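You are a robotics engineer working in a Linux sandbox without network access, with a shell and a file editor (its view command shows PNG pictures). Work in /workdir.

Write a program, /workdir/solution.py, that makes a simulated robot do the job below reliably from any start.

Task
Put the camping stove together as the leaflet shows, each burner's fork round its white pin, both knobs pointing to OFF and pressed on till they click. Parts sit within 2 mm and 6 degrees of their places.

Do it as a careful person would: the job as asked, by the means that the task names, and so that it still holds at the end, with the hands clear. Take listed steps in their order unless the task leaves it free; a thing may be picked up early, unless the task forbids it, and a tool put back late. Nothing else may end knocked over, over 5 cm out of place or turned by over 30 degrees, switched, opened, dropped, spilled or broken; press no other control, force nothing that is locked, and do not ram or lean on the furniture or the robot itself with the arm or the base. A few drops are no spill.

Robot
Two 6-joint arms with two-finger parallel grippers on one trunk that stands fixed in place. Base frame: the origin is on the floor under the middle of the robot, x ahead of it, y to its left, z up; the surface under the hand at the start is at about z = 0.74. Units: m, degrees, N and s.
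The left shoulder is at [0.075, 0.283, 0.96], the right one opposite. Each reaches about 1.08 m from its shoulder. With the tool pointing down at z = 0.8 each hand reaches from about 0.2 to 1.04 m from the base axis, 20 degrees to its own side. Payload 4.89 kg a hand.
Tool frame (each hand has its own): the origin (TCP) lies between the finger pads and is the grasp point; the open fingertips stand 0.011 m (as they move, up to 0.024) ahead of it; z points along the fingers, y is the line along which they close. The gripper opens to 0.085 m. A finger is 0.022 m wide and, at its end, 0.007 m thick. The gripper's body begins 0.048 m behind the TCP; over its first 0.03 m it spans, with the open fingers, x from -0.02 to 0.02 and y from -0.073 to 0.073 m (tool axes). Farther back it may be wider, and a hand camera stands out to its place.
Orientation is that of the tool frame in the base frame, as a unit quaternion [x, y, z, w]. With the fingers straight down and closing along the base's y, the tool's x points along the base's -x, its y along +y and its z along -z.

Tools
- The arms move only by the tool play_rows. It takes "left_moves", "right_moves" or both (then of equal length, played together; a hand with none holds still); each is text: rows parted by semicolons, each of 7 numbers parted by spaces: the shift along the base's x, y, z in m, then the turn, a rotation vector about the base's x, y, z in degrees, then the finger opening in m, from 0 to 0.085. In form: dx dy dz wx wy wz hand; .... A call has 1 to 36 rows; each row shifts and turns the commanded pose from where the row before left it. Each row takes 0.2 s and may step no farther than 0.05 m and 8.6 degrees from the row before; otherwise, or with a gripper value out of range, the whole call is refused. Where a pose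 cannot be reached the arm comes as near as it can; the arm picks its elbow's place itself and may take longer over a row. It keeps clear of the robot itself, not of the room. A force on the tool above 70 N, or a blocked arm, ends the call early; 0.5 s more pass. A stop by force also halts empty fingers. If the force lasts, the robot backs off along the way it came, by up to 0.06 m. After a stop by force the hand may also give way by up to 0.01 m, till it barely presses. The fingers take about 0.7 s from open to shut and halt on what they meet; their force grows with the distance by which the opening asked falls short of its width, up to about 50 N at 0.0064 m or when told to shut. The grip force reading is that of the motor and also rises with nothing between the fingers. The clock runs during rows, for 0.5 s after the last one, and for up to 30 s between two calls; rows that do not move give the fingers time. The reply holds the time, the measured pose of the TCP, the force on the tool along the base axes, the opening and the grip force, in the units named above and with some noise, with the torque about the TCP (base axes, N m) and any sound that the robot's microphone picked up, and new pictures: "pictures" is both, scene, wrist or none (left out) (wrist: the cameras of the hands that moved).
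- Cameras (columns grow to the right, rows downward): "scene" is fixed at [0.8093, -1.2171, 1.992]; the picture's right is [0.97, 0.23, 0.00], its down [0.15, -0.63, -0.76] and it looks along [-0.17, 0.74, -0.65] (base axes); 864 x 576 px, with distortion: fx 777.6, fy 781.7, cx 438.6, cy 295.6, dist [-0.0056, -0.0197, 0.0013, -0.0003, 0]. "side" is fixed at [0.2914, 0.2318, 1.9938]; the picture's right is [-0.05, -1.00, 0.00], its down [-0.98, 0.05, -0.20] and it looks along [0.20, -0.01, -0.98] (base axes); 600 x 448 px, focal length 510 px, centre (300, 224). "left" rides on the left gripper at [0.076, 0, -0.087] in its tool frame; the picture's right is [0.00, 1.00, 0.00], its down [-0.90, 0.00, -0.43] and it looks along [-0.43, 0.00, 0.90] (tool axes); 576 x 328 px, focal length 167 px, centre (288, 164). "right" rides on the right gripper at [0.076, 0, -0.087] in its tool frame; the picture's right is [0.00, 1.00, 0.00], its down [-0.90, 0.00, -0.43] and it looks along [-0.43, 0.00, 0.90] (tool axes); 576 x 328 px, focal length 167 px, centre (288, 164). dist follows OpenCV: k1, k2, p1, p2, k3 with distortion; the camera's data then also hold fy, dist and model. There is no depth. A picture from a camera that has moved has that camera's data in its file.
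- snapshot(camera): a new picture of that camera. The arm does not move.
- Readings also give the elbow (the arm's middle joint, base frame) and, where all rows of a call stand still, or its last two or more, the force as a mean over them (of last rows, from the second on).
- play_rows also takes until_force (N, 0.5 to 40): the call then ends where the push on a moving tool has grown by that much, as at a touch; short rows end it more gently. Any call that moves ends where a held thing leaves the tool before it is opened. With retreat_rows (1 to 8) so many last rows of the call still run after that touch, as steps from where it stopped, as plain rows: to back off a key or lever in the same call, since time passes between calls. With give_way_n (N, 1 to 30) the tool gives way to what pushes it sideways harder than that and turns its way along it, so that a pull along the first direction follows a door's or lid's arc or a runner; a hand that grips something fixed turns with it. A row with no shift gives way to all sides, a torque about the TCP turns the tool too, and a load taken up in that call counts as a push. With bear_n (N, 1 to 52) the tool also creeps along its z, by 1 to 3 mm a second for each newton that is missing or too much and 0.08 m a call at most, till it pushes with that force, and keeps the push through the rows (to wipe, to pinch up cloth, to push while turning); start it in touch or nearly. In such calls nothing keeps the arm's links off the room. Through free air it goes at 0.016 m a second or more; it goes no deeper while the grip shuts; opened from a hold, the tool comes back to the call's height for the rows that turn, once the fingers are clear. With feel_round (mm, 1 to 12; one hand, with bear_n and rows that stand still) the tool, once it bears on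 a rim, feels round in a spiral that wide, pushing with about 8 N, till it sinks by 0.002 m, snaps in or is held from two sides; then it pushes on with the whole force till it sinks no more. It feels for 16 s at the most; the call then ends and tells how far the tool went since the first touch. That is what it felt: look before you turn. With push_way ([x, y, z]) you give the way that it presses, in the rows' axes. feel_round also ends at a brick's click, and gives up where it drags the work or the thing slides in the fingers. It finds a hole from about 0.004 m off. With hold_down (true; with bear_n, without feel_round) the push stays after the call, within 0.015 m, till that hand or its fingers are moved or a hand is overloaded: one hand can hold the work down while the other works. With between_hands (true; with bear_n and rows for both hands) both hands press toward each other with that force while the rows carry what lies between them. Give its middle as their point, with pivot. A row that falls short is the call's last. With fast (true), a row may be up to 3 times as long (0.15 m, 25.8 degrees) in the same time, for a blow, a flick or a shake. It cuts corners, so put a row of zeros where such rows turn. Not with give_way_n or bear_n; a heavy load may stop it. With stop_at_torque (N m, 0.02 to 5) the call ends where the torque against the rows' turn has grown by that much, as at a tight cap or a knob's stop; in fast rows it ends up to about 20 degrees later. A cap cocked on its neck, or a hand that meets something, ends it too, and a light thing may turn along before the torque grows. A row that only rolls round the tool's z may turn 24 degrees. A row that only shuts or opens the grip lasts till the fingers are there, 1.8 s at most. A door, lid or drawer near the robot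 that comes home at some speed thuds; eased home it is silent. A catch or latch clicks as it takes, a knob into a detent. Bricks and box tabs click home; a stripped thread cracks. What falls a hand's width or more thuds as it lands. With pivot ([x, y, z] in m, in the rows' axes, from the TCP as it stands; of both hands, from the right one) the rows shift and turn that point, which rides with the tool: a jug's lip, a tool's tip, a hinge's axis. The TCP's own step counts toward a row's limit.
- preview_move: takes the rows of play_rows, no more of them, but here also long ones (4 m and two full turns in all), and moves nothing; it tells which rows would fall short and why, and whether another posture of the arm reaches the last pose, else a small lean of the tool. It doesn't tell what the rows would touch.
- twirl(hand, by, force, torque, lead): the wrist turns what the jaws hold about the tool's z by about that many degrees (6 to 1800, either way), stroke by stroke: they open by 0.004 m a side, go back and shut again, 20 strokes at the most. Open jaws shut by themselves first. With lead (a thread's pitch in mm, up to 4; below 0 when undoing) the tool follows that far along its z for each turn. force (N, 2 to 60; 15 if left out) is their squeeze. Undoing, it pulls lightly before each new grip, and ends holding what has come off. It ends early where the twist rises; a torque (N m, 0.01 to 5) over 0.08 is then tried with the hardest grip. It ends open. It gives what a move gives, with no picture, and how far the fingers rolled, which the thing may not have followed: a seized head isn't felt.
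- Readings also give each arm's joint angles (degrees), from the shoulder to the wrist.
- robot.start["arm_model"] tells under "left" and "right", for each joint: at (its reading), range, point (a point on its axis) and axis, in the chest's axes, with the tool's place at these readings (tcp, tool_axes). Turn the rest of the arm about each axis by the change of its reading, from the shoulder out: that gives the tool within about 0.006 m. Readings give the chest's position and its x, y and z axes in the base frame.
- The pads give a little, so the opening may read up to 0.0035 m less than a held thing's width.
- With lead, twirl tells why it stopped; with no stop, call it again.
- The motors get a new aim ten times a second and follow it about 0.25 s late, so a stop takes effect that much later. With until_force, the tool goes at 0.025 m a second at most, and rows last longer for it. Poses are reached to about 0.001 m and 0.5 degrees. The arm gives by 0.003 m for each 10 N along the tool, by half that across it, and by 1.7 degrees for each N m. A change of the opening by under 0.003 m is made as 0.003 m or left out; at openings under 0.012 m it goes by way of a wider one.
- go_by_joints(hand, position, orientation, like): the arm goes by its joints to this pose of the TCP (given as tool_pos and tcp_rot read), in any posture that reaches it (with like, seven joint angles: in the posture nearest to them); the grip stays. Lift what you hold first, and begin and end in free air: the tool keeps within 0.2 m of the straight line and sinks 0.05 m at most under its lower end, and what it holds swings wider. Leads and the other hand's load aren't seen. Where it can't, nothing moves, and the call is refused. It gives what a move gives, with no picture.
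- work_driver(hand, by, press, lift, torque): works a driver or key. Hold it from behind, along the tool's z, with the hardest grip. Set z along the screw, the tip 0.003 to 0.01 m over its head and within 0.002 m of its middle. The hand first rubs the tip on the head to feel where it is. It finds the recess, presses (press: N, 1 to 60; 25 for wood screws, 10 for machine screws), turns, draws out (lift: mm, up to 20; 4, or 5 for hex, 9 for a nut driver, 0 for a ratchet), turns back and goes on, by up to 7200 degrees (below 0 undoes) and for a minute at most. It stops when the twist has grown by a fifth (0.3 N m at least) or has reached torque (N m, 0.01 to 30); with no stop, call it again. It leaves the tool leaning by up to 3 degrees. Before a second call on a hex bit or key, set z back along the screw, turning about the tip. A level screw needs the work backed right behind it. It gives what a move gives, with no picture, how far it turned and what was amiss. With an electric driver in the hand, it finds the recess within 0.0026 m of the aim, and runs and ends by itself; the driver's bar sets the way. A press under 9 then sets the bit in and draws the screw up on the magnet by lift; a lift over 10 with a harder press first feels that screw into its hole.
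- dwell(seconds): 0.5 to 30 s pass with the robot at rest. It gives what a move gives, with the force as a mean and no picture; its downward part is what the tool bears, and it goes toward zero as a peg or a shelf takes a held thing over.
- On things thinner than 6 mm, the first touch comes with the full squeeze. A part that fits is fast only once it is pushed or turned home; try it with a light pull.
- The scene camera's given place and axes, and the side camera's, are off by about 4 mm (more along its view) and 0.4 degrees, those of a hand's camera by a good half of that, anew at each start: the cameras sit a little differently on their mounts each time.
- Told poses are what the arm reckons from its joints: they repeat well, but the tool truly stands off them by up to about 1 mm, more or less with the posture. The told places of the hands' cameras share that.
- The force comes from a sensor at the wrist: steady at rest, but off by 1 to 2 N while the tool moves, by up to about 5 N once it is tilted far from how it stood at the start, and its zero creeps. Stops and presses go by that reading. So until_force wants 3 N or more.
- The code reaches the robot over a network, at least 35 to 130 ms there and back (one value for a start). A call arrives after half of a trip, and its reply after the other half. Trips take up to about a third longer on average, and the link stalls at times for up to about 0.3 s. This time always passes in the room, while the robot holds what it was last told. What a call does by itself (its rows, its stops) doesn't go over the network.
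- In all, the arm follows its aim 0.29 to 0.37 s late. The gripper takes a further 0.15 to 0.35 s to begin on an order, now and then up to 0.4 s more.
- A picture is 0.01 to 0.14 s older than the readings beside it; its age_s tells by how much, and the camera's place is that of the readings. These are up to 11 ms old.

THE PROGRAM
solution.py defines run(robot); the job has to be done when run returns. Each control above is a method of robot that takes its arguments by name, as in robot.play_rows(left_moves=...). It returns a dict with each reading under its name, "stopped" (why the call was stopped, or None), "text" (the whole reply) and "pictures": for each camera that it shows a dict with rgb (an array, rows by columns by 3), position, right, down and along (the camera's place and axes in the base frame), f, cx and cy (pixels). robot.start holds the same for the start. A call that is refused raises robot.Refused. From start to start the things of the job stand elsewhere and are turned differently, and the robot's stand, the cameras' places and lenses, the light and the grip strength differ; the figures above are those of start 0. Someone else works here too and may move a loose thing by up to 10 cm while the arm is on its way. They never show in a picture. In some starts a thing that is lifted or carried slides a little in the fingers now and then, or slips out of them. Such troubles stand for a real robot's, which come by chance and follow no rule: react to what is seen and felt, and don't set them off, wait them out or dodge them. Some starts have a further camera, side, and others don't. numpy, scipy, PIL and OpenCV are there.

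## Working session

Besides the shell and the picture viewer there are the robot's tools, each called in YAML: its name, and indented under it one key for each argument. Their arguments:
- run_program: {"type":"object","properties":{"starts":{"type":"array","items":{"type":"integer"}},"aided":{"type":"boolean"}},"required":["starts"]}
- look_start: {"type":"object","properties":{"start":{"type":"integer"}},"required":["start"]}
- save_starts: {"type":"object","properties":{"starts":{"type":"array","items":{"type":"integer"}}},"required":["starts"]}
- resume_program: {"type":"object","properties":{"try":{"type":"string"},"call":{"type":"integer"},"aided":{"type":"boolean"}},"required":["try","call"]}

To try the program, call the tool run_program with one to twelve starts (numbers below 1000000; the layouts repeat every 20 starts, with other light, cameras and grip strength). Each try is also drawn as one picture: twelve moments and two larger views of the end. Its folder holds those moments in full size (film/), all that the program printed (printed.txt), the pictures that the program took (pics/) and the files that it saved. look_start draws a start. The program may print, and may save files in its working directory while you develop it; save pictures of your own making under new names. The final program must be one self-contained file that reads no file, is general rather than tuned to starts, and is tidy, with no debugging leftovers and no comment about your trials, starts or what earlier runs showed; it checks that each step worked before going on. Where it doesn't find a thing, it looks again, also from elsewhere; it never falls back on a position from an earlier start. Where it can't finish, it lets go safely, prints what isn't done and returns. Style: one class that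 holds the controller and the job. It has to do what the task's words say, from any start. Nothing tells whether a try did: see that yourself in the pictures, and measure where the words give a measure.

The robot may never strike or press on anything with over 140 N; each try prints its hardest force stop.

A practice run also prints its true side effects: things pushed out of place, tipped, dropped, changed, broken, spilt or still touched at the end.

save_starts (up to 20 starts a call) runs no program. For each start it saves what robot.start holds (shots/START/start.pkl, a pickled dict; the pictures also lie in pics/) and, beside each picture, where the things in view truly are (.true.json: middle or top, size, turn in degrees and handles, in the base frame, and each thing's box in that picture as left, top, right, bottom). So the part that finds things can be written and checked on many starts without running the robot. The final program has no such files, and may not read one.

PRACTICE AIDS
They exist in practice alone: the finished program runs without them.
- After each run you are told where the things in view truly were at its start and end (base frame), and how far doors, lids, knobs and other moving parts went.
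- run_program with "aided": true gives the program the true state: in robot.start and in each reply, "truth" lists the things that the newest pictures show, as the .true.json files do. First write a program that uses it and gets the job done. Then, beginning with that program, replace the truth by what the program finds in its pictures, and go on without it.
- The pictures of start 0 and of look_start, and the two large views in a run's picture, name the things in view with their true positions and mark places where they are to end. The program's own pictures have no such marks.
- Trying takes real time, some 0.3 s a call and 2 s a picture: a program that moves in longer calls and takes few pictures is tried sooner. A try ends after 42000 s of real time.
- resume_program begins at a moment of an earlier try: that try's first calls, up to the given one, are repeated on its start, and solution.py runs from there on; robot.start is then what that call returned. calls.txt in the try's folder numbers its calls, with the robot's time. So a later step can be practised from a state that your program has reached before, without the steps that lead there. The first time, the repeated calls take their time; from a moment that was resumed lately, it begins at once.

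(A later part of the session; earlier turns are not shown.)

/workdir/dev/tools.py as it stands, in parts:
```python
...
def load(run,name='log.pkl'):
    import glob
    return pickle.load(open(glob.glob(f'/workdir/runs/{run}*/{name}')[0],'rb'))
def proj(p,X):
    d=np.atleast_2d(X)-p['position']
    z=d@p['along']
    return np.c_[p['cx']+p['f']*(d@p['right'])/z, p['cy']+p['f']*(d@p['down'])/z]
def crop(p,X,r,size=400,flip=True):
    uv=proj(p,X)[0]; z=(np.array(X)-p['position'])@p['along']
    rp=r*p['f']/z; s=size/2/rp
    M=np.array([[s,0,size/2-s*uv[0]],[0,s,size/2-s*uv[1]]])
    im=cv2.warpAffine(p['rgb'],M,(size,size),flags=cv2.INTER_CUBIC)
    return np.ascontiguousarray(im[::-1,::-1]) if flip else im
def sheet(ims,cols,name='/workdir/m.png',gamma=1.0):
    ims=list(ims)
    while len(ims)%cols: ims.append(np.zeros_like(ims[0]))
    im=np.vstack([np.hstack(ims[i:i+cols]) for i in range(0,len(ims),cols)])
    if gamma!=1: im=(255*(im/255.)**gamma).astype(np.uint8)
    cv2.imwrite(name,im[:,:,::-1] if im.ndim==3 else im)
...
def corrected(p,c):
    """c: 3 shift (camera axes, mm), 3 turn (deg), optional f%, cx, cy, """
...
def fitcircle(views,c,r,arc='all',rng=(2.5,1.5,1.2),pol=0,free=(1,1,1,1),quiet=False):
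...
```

run_program:
  starts: [0]
  aided: true

```text
start 0: the program ran to its end; ended at 365 s after 297 calls; force stops 0; side effects: none; picture: runs/005_start0/film.png
truly, at the start (base frame, m): large drip ring middle [0.494, -0.203, 0.747], turned 104.0 degrees; large burner base middle [0.687, 0.677, 0.751], turned -92.0 degrees; large flame ring middle [0.438, 0.05, 0.746], turned -90.0 degrees; large burner top middle [0.45, 0.473, 0.747], turned -117.0 degrees; pan support middle [0.781, 0.521, 0.766], turned -162.0 degrees; small drip ring middle [0.459, 0.724, 0.747], turned 121.0 degrees; small burner base middle [0.402, -0.033, 0.751], turned -137.0 degrees; small flame ring middle [0.42, 0.319, 0.746], turned -46.0 degrees; small burner top middle [0.443, 0.136, 0.747], turned -173.0 degrees; pan support middle [0.845, -0.143, 0.766], turned -97.0 degrees; gas knob middle [0.629, 0.479, 0.753], turned -55.0 degrees; gas knob middle [0.511, -0.071, 0.753], turned -109.0 degrees; camping stove middle [0.627, 0.2, 0.791], turned -90.0 degrees; leaflet middle [0.908, 0.188, 0.873], turned -86.0 degrees
truly, at the end (base frame, m): large drip ring middle [0.639, 0.299, 0.817], turned 103.0 degrees; large burner base middle [0.633, 0.3, 0.829], turned -90.0 degrees; large flame ring middle [0.639, 0.301, 0.841], turned -90.0 degrees; large burner top middle [0.64, 0.302, 0.849], turned -117.0 degrees; pan support middle [0.64, 0.301, 0.836], turned -90.0 degrees; small drip ring middle [0.64, 0.101, 0.817], turned 123.0 degrees; small burner base middle [0.634, 0.1, 0.829], turned -89.0 degrees; small flame ring middle [0.64, 0.1, 0.841], turned -45.0 degrees; small burner top middle [0.64, 0.099, 0.849], turned -173.0 degrees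; pan support middle [0.64, 0.1, 0.836], turned -180.0 degrees; gas knob middle [0.538, 0.245, 0.825], turned -90.0 degrees; gas knob middle [0.538, 0.155, 0.825], turned -90.0 degrees; camping stove middle [0.627, 0.2, 0.791], turned -90.0 degrees; leaflet middle [0.908, 0.188, 0.873], turned -86.0 degrees
ow 4 (left hand): the force on the tool changed by as much as was asked; the commanded pose now lies on the row's line, as far along as the tool got
   press 10 [ 0.1  0.1 13. ] [0.7, -0.5, 0.9] [] ['stopped', 'text', 'time', 'chest position', 'chest axes', 'stopped in row 4 (left hand)', 'truth', 'pictures']
stopped stopped in row 12 (left hand): the force on the tool changed by as much as was asked; the commanded pose now lies on the row's line, as far along as the tool got
   press 20 [0.2 0.  2.8] [-0.1, -0.1, 2.4] [] ['stopped', 'text', 'time', 'chest position', 'chest axes', 'stopped in row 12 (left hand)', 'truth', 'pictures']
   press 35 [ 0.5 -0.3  1.1] [-3.5, -2.2, 32.2] [] ['stopped', 'text', 'time', 'chest position', 'chest axes', 'heard', 'truth', 'pictures']
    [{'name': 'gas knob', 'centre': [0.538, 0.245, 0.825], 'size': [0.03, 0.03, 0.027], 'yaw': -90.0, 'tilt': 0, 'foot_top_z': [0.811, 0.838]}, {'name': 'gas knob', 'centre': [0.511, -0.071, 0.753], 'size': [0.03, 0.03, 0.027], 'yaw': -109.0, 'tilt': 0, 'foot_top_z': [0.74, 0.767]}]
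gas knob grip 0.0088 50.2 [0.2, 0.1, 0.2]
   lifted 0.0088 [0.1, -0.2, -0.8] [0.04, 0.01, 0.0]
   hover 0.0088 [-1.5  0.3 20.1]
stopped stopped in row 6 (right hand): the force on the tool changed by as much as was asked; the commanded pose now lies on the row's line, as far along as the tool got
   down [-0.8  0.4 12.7] [0.1, 0.0, -0.4]
stopped stopped in row 10 (right hand): the force on the tool changed by as much as was asked; the commanded pose now lies on the row's line, as far along as the tool got
   press 10 [-0.2  0.5  2. ] [-0.2, -0.3, 1.4] [] ['stopped', 'text', 'time', 'chest position', 'chest axes', 'stopped in row 10 (right hand)', 'truth', 'pictures']
stopped stopped in row 7 (right hand): the force on the tool changed by as much as was asked; the commanded pose now lies on the row's line, as far along as the tool got
   press 20 [-0.1  0.4  2. ] [0.0, -0.2, 1.8] [] ['stopped', 'text', 'time', 'chest position', 'chest axes', 'stopped in row 7 (right hand)', 'truth', 'pictures']
   press 35 [-0.4  0.6  0.9] [-5.0, -2.0, 26.8] [] ['stopped', 'text', 'time', 'chest position', 'chest axes', 'heard', 'truth', 'pictures']
    [{'name': 'gas knob', 'centre': [0.538, 0.245, 0.825], 'size': [0.03, 0.03, 0.027], 'yaw': -90.0, 'tilt': 0, 'foot_top_z': [0.811, 0.838]}, {'name': 'gas knob', 'centre': [0.538, 0.155, 0.825], 'size': [0.03, 0.03, 0.027], 'yaw': -90.0, 'tilt': 0, 'foot_top_z': [0.811, 0.838]}]
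```

```bash
cd /workdir; grep -v '^stopped' runs/005_start0/printed.txt | cut -c1-170 | grep -v "^    \[{"; python3 -c "
import sys;sys.path.insert(0,'dev')
from tools import *
L=load('005')
ims=[(255*(p['rgb'][:260,88:488]/255.)**0.75).astype(np.uint8)[::-1,::-1] for p in L if p['tag'].split()[-1] in('over','lifted','hover','left') ]
sheet(ims[:8]+ims[12:16]+ims[16:20]+ims[28:32]+ims[32:36]+ims[40:44],4)
"
```

```text
large drip ring grip 0.0035 46.0 [-0.9, -0.1, 0.2]
   lifted 0.0035 [-0.6, 0.5, -1.8] [-0.03, -0.11, -0.06]
   hover 0.0035 [-0.5  0.1 40.2]
   down [-0.3  0.   0.9] [-0.7, 0.1, 0.6]
small drip ring grip 0.0035 45.3 [-0.2, 0.5, 1.0]
   lifted 0.0035 [-0.8, 0.3, -0.6] [-0.01, -0.09, 0.02]
   hover 0.0035 [-0.7  0.1 39.4]
   down [-0.9  0.2  0.4] [-0.3, 0.4, 1.0]
large burner base grip 0.056 49.2 [0.4, 0.5, 1.7]
   lifted 0.056 [-0.3, 0.5, -0.4] [-0.07, -0.04, -0.01]
   hover 0.056 [-0.5  0.1 17.8]
   down [-0.4 -0.1  0.2] [1.0, 0.2, 0.8]
small burner base grip 0.044 49.7 [0.2, -0.1, 0.3]
   lifted 0.044 [0.0, -0.3, -1.3] [0.04, 0.0, -0.02]
   hover 0.044 [-0.1 -0.7 17.3]
   down [ 0.6 -0.2 10.5] [1.4, 0.6, 0.1]
large flame ring grip 0.054 49.4 [0.5, 0.2, 0.7]
   lifted 0.054 [-0.3, 0.0, -0.2] [-0.01, -0.05, -0.01]
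   hover 0.054 [ 0.   0.9 13.3]
   down [0.3 0.5 1.1] [-0.5, 0.3, 1.3]
small flame ring grip 0.0405 49.3 [0.5, 0.7, 0.9]
   lifted 0.0405 [-0.5, 0.0, -0.9] [-0.01, -0.07, -0.02]
   hover 0.0405 [-0.5 -0.3 12.6]
   down [ 0.  -0.5  0. ] [0.5, 0.9, 0.6]
large burner top grip 0.0575 49.2 [-0.6, 0.9, 1.9]
   lifted 0.0575 [0.2, 0.0, -1.0] [-0.01, 0.03, -0.01]
   hover 0.0575 [ 0.5  0.9 11.9]
   down [0.7 0.9 0.3] [-0.4, 1.2, 0.8]
small burner top grip 0.0455 50.2 [0.1, -0.1, 0.0]
   lifted 0.0455 [0.0, -0.1, -1.2] [0.01, -0.01, 0.0]
   hover 0.0455 [-0.9  0.  12.1]
   down [-0.5  0.1  1.3] [-0.1, 0.1, 0.5]
pan support grip 0.0047 47.1 [-0.3, -0.2, 0.9]
   lifted 0.0047 [0.5, 0.3, -1.0] [-0.08, 0.02, -0.02]
   hover 0.0047 [-0.6  0.1 11.9]
   down [-0.6 -0.3  0.4] [1.2, -0.4, -0.5]
pan support grip 0.0047 46.8 [0.5, 0.1, 0.0]
   lifted 0.0047 [0.4, 0.1, -2.3] [0.04, 0.0, 0.0]
   hover 0.0047 [ 0.4 -0.1 12.4]
   down [0.3 0.3 5.4] [0.0, 1.0, -2.1]
gas knob grip 0.0088 50.0 [-0.1, 0.3, 0.8]
   lifted 0.0088 [0.0, 1.0, -0.2] [-0.14, 0.0, -0.01]
   hover 0.0088 [-1.6  0.7 21.1]
   down [-0.1  0.2 13.5] [0.8, -0.3, 1.0]
   press 10 [ 0.1  0.1 13. ] [0.7, -0.5, 0.9] [] ['stopped', 'text', 'time', 'chest position', 'chest axes', 'stopped in row 4 (left hand)', 'truth', 'pictures']
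   press 20 [0.2 0.  2.8] [-0.1, -0.1, 2.4] [] ['stopped', 'text', 'time', 'chest position', 'chest axes', 'stopped in row 12 (left hand)', 'truth', 'pictures']
   press 35 [ 0.5 -0.3  1.1] [-3.5, -2.2, 32.2] [] ['stopped', 'text', 'time', 'chest position', 'chest axes', 'heard', 'truth', 'pictures']
gas knob grip 0.0088 50.2 [0.2, 0.1, 0.2]
   lifted 0.0088 [0.1, -0.2, -0.8] [0.04, 0.01, 0.0]
   hover 0.0088 [-1.5  0.3 20.1]
   down [-0.8  0.4 12.7] [0.1, 0.0, -0.4]
   press 10 [-0.2  0.5  2. ] [-0.2, -0.3, 1.4] [] ['stopped', 'text', 'time', 'chest position', 'chest axes', 'stopped in row 10 (right hand)', 'truth', 'pictures']
   press 20 [-0.1  0.4  2. ] [0.0, -0.2, 1.8] [] ['stopped', 'text', 'time', 'chest position', 'chest axes', 'stopped in row 7 (right hand)', 'truth', 'pictures']
   press 35 [-0.4  0.6  0.9] [-5.0, -2.0, 26.8] [] ['stopped', 'text', 'time', 'chest position', 'chest axes', 'heard', 'truth', 'pictures']
```

View /workdir/m.png

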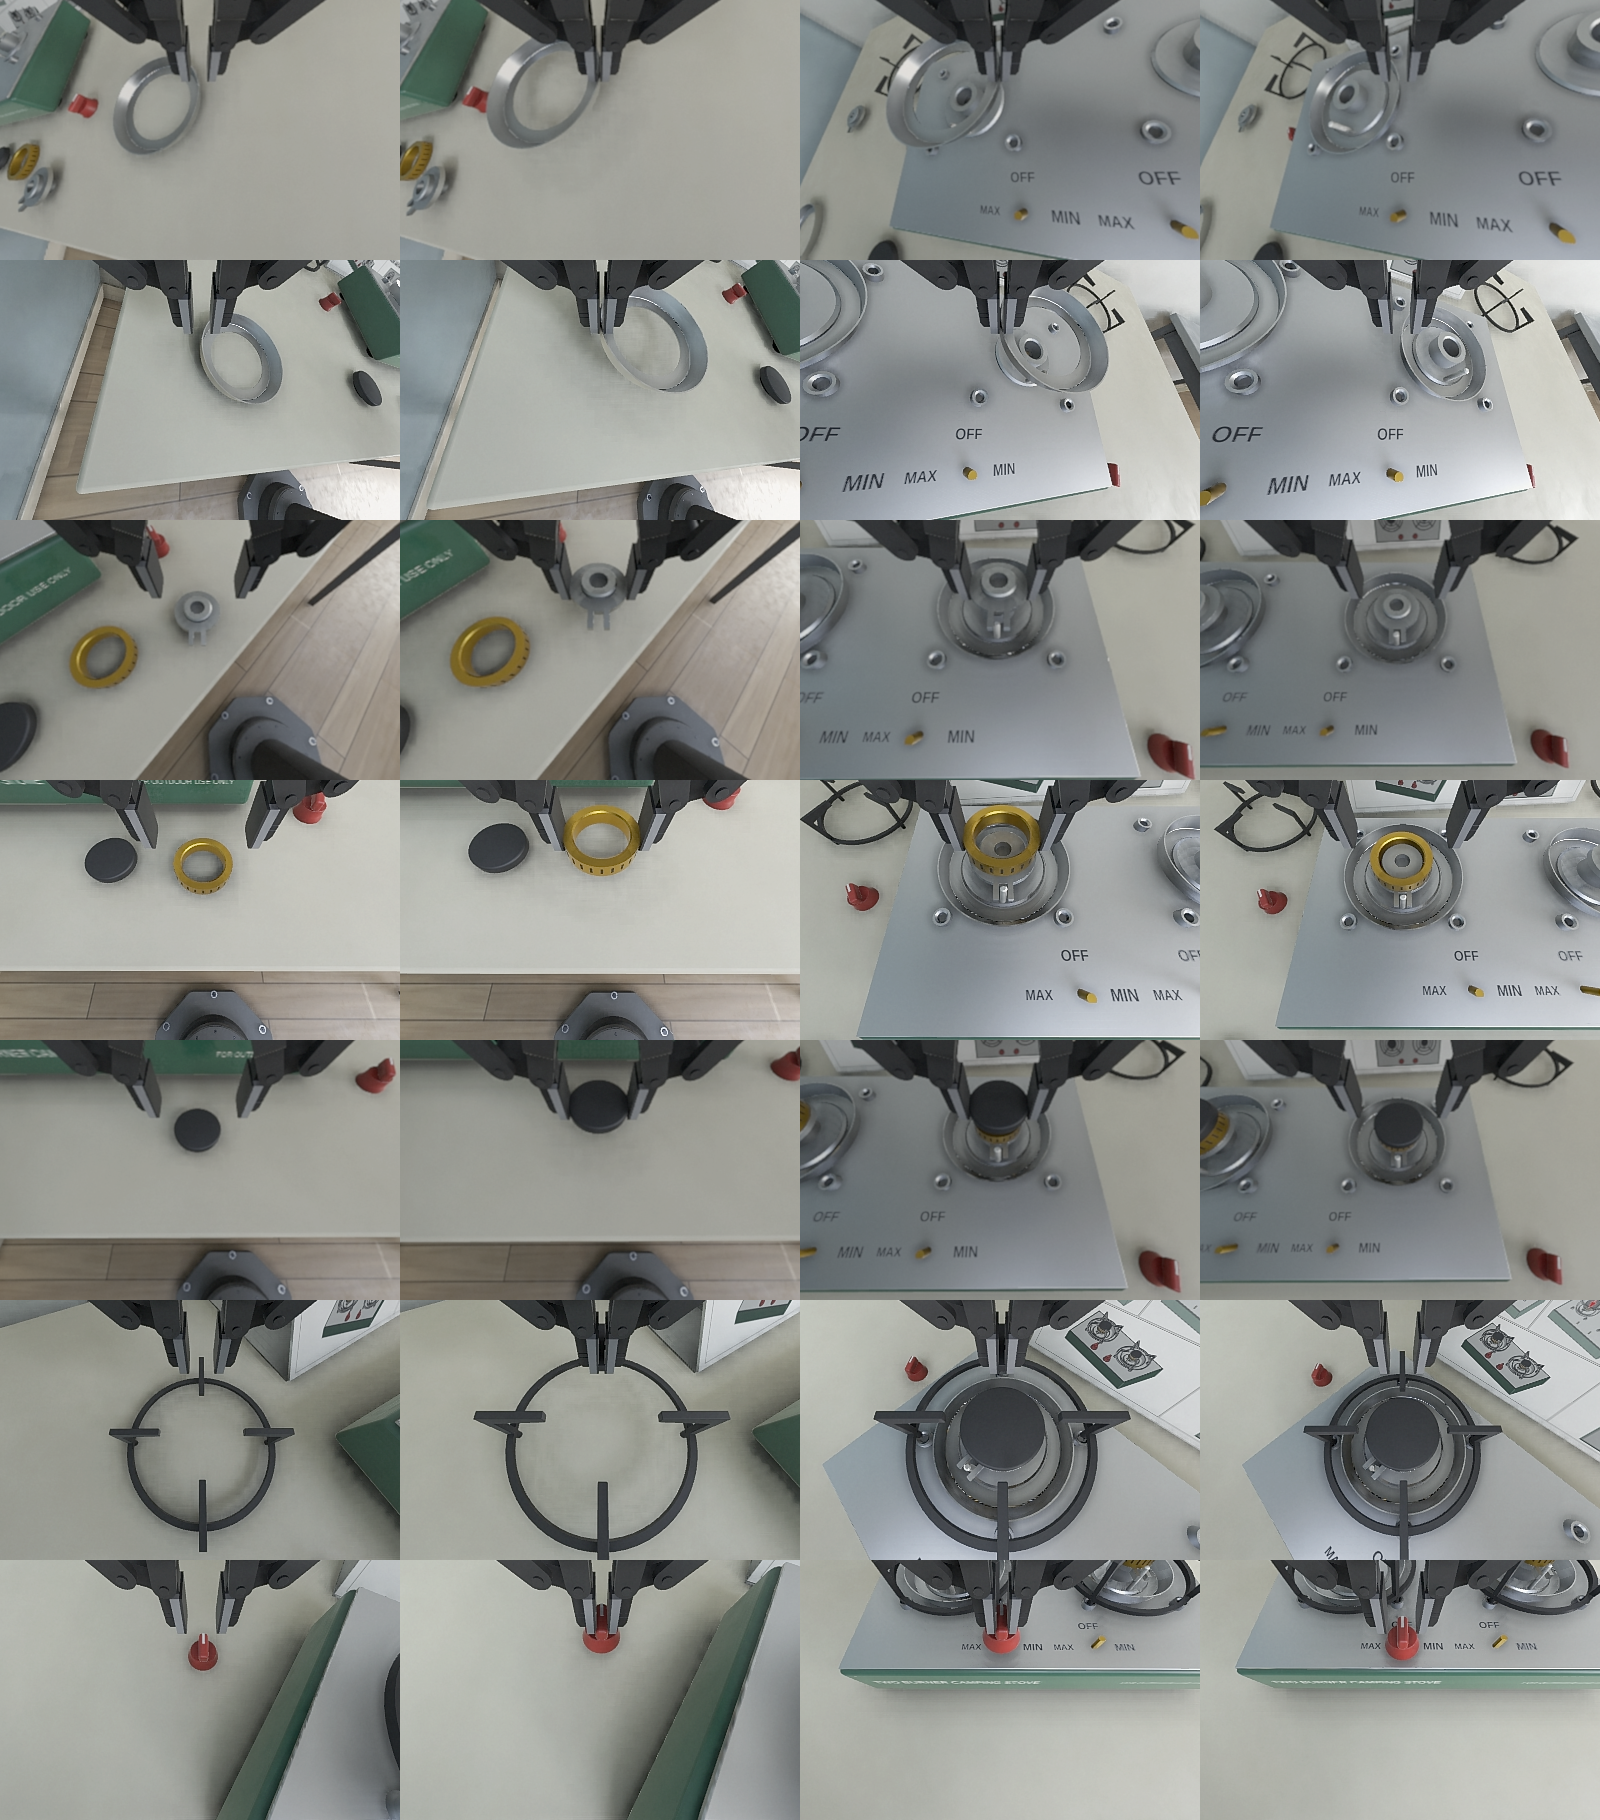

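```bash
cd /workdir
python3 -c "
import sys;sys.path.insert(0,'dev')
from tools import *
L=load('003'); c=np.load('dev/c0.npy')
S=[corrected(p,c) for p in L if p['tag'] in('stove','spindle')]
T,W,z=pickle.load(open('dev/words.pkl','rb'))
print(W)
ims=[]
for k in (0,2,3):
    t=(T[k]+T[{0:1,2:4,3:5}[k]])/2
    im=cv2.cvtColor(cv2.resize(np.clip(t*200,0,255).astype(np.uint8),None,fx=6,fy=6,interpolation=cv2.INTER_CUBIC),cv2.COLOR_GRAY2RGB)
    h,w=im.shape[:2]
    for i in range(-12,13): im[::(2 if i%5==0 else 6),w//2+24*i]=(255,0,0)
    for i in range(-5,6): im[h//2+24*i,::(2 if i%5==0 else 6)]=(255,0,0)
    ims.append(im); print(im.shape)
sheet(ims,2)
# plate outline: profiles
for name,pt,d in (('front',[0.5137,0.2],[1,0]),('back',[0.729,0.3],[1,0]),('back',[0.729,0.1],[1,0]),('left',[0.64,0.398],[0,1]),('right',[0.64,0.002],[0,1])):
  out=[]
  for p in S:
    s=np.arange(-0.007,0.007,0.0001); X=np.c_[pt[0]+s*d[0],pt[1]+s*d[1],0*s+z]
    uv=proj(p,X)
    if uv.min()<2 or uv[:,0].max()>573 or uv[:,1].max()>200 or (X[0]-p['position'])@p['along']<0.03: continue
    v=np.stack([map_coordinates(p['rgb'][...,k].astype(float),[uv[:,1],uv[:,0]],order=3) for k in range(3)],1)
    g=np.linalg.norm(np.gradient(v,axis=0),axis=1)
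    out.append(round(1000*(X[g.argmax(),:2]@d),1))
  print(name,out)
L5=load('005'); V=[corrected(p,c) for p in L5 if p['tag'] in('large flame ring over','large flame ring around')]
C=[0.4375,0.05]
print('flame'); x=fitcircle(V,[*C,0.752],0.027,arc='far',free=(1,1,0,1)); 
fitcircle(V,[*x[:2],0.752],0.021,arc='near',free=(0,0,0,1));fitcircle(V,[*x[:2],0.739],0.027,arc='near',free=(0,0,0,1));fitcircle(V,[*x[:2],0.739],0.020,arc='far',free=(0,0,0,1))
sheet([crop(V[1],[*C,0.746],0.035,500),crop([corrected(p,c) for p in L5 if p['tag']=='small flame ring around'][0],[0.416,0.224,0.746],0.035,500)],2,'m2.png',0.8)
"
```

```text
[[0.56135865 0.24477086]
 [0.56127115 0.15458824]
 [0.53652398 0.274727  ]
 [0.53642047 0.2144804 ]
 [0.53641406 0.184488  ]
 [0.53632035 0.12463219]]
(288, 624, 3)
(288, 624, 3)
(288, 624, 3)
front [np.float64(514.5), np.float64(514.5), np.float64(514.5), np.float64(515.6), np.float64(514.3), np.float64(514.3), np.float64(514.9), np.float64(514.2), np.float64(513.9), np.float64(514.4), np.float64(514.0), np.float64(514.1), np.float64(514.3), np.float64(514.3), np.float64(514.3)]
back [np.float64(722.0), np.float64(722.2), np.float64(726.6), np.float64(722.1), np.float64(732.8), np.float64(735.6), np.float64(734.9), np.float64(733.0), np.float64(725.7)]
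back [np.float64(728.1), np.float64(727.2), np.float64(722.0), np.float64(733.2), np.float64(722.1), np.float64(722.0), np.float64(730.7), np.float64(734.5), np.float64(728.5)]
left [np.float64(394.4), np.float64(395.8), np.float64(394.3), np.float64(394.9), np.float64(393.5), np.float64(394.9), np.float64(394.8), np.float64(397.6)]
right [np.float64(4.8), np.float64(4.9), np.float64(4.5), np.float64(5.3), np.float64(4.7), np.float64(5.1), np.float64(7.1)]
flame
[437.22  50.44 752.    27.16] 81 0.11
[437.22  50.44 752.    20.44] 52 0.5
[437.22  50.44 739.    26.91] 45 0.11
[437.22  50.44 739.    20.57] 65 0.2
```

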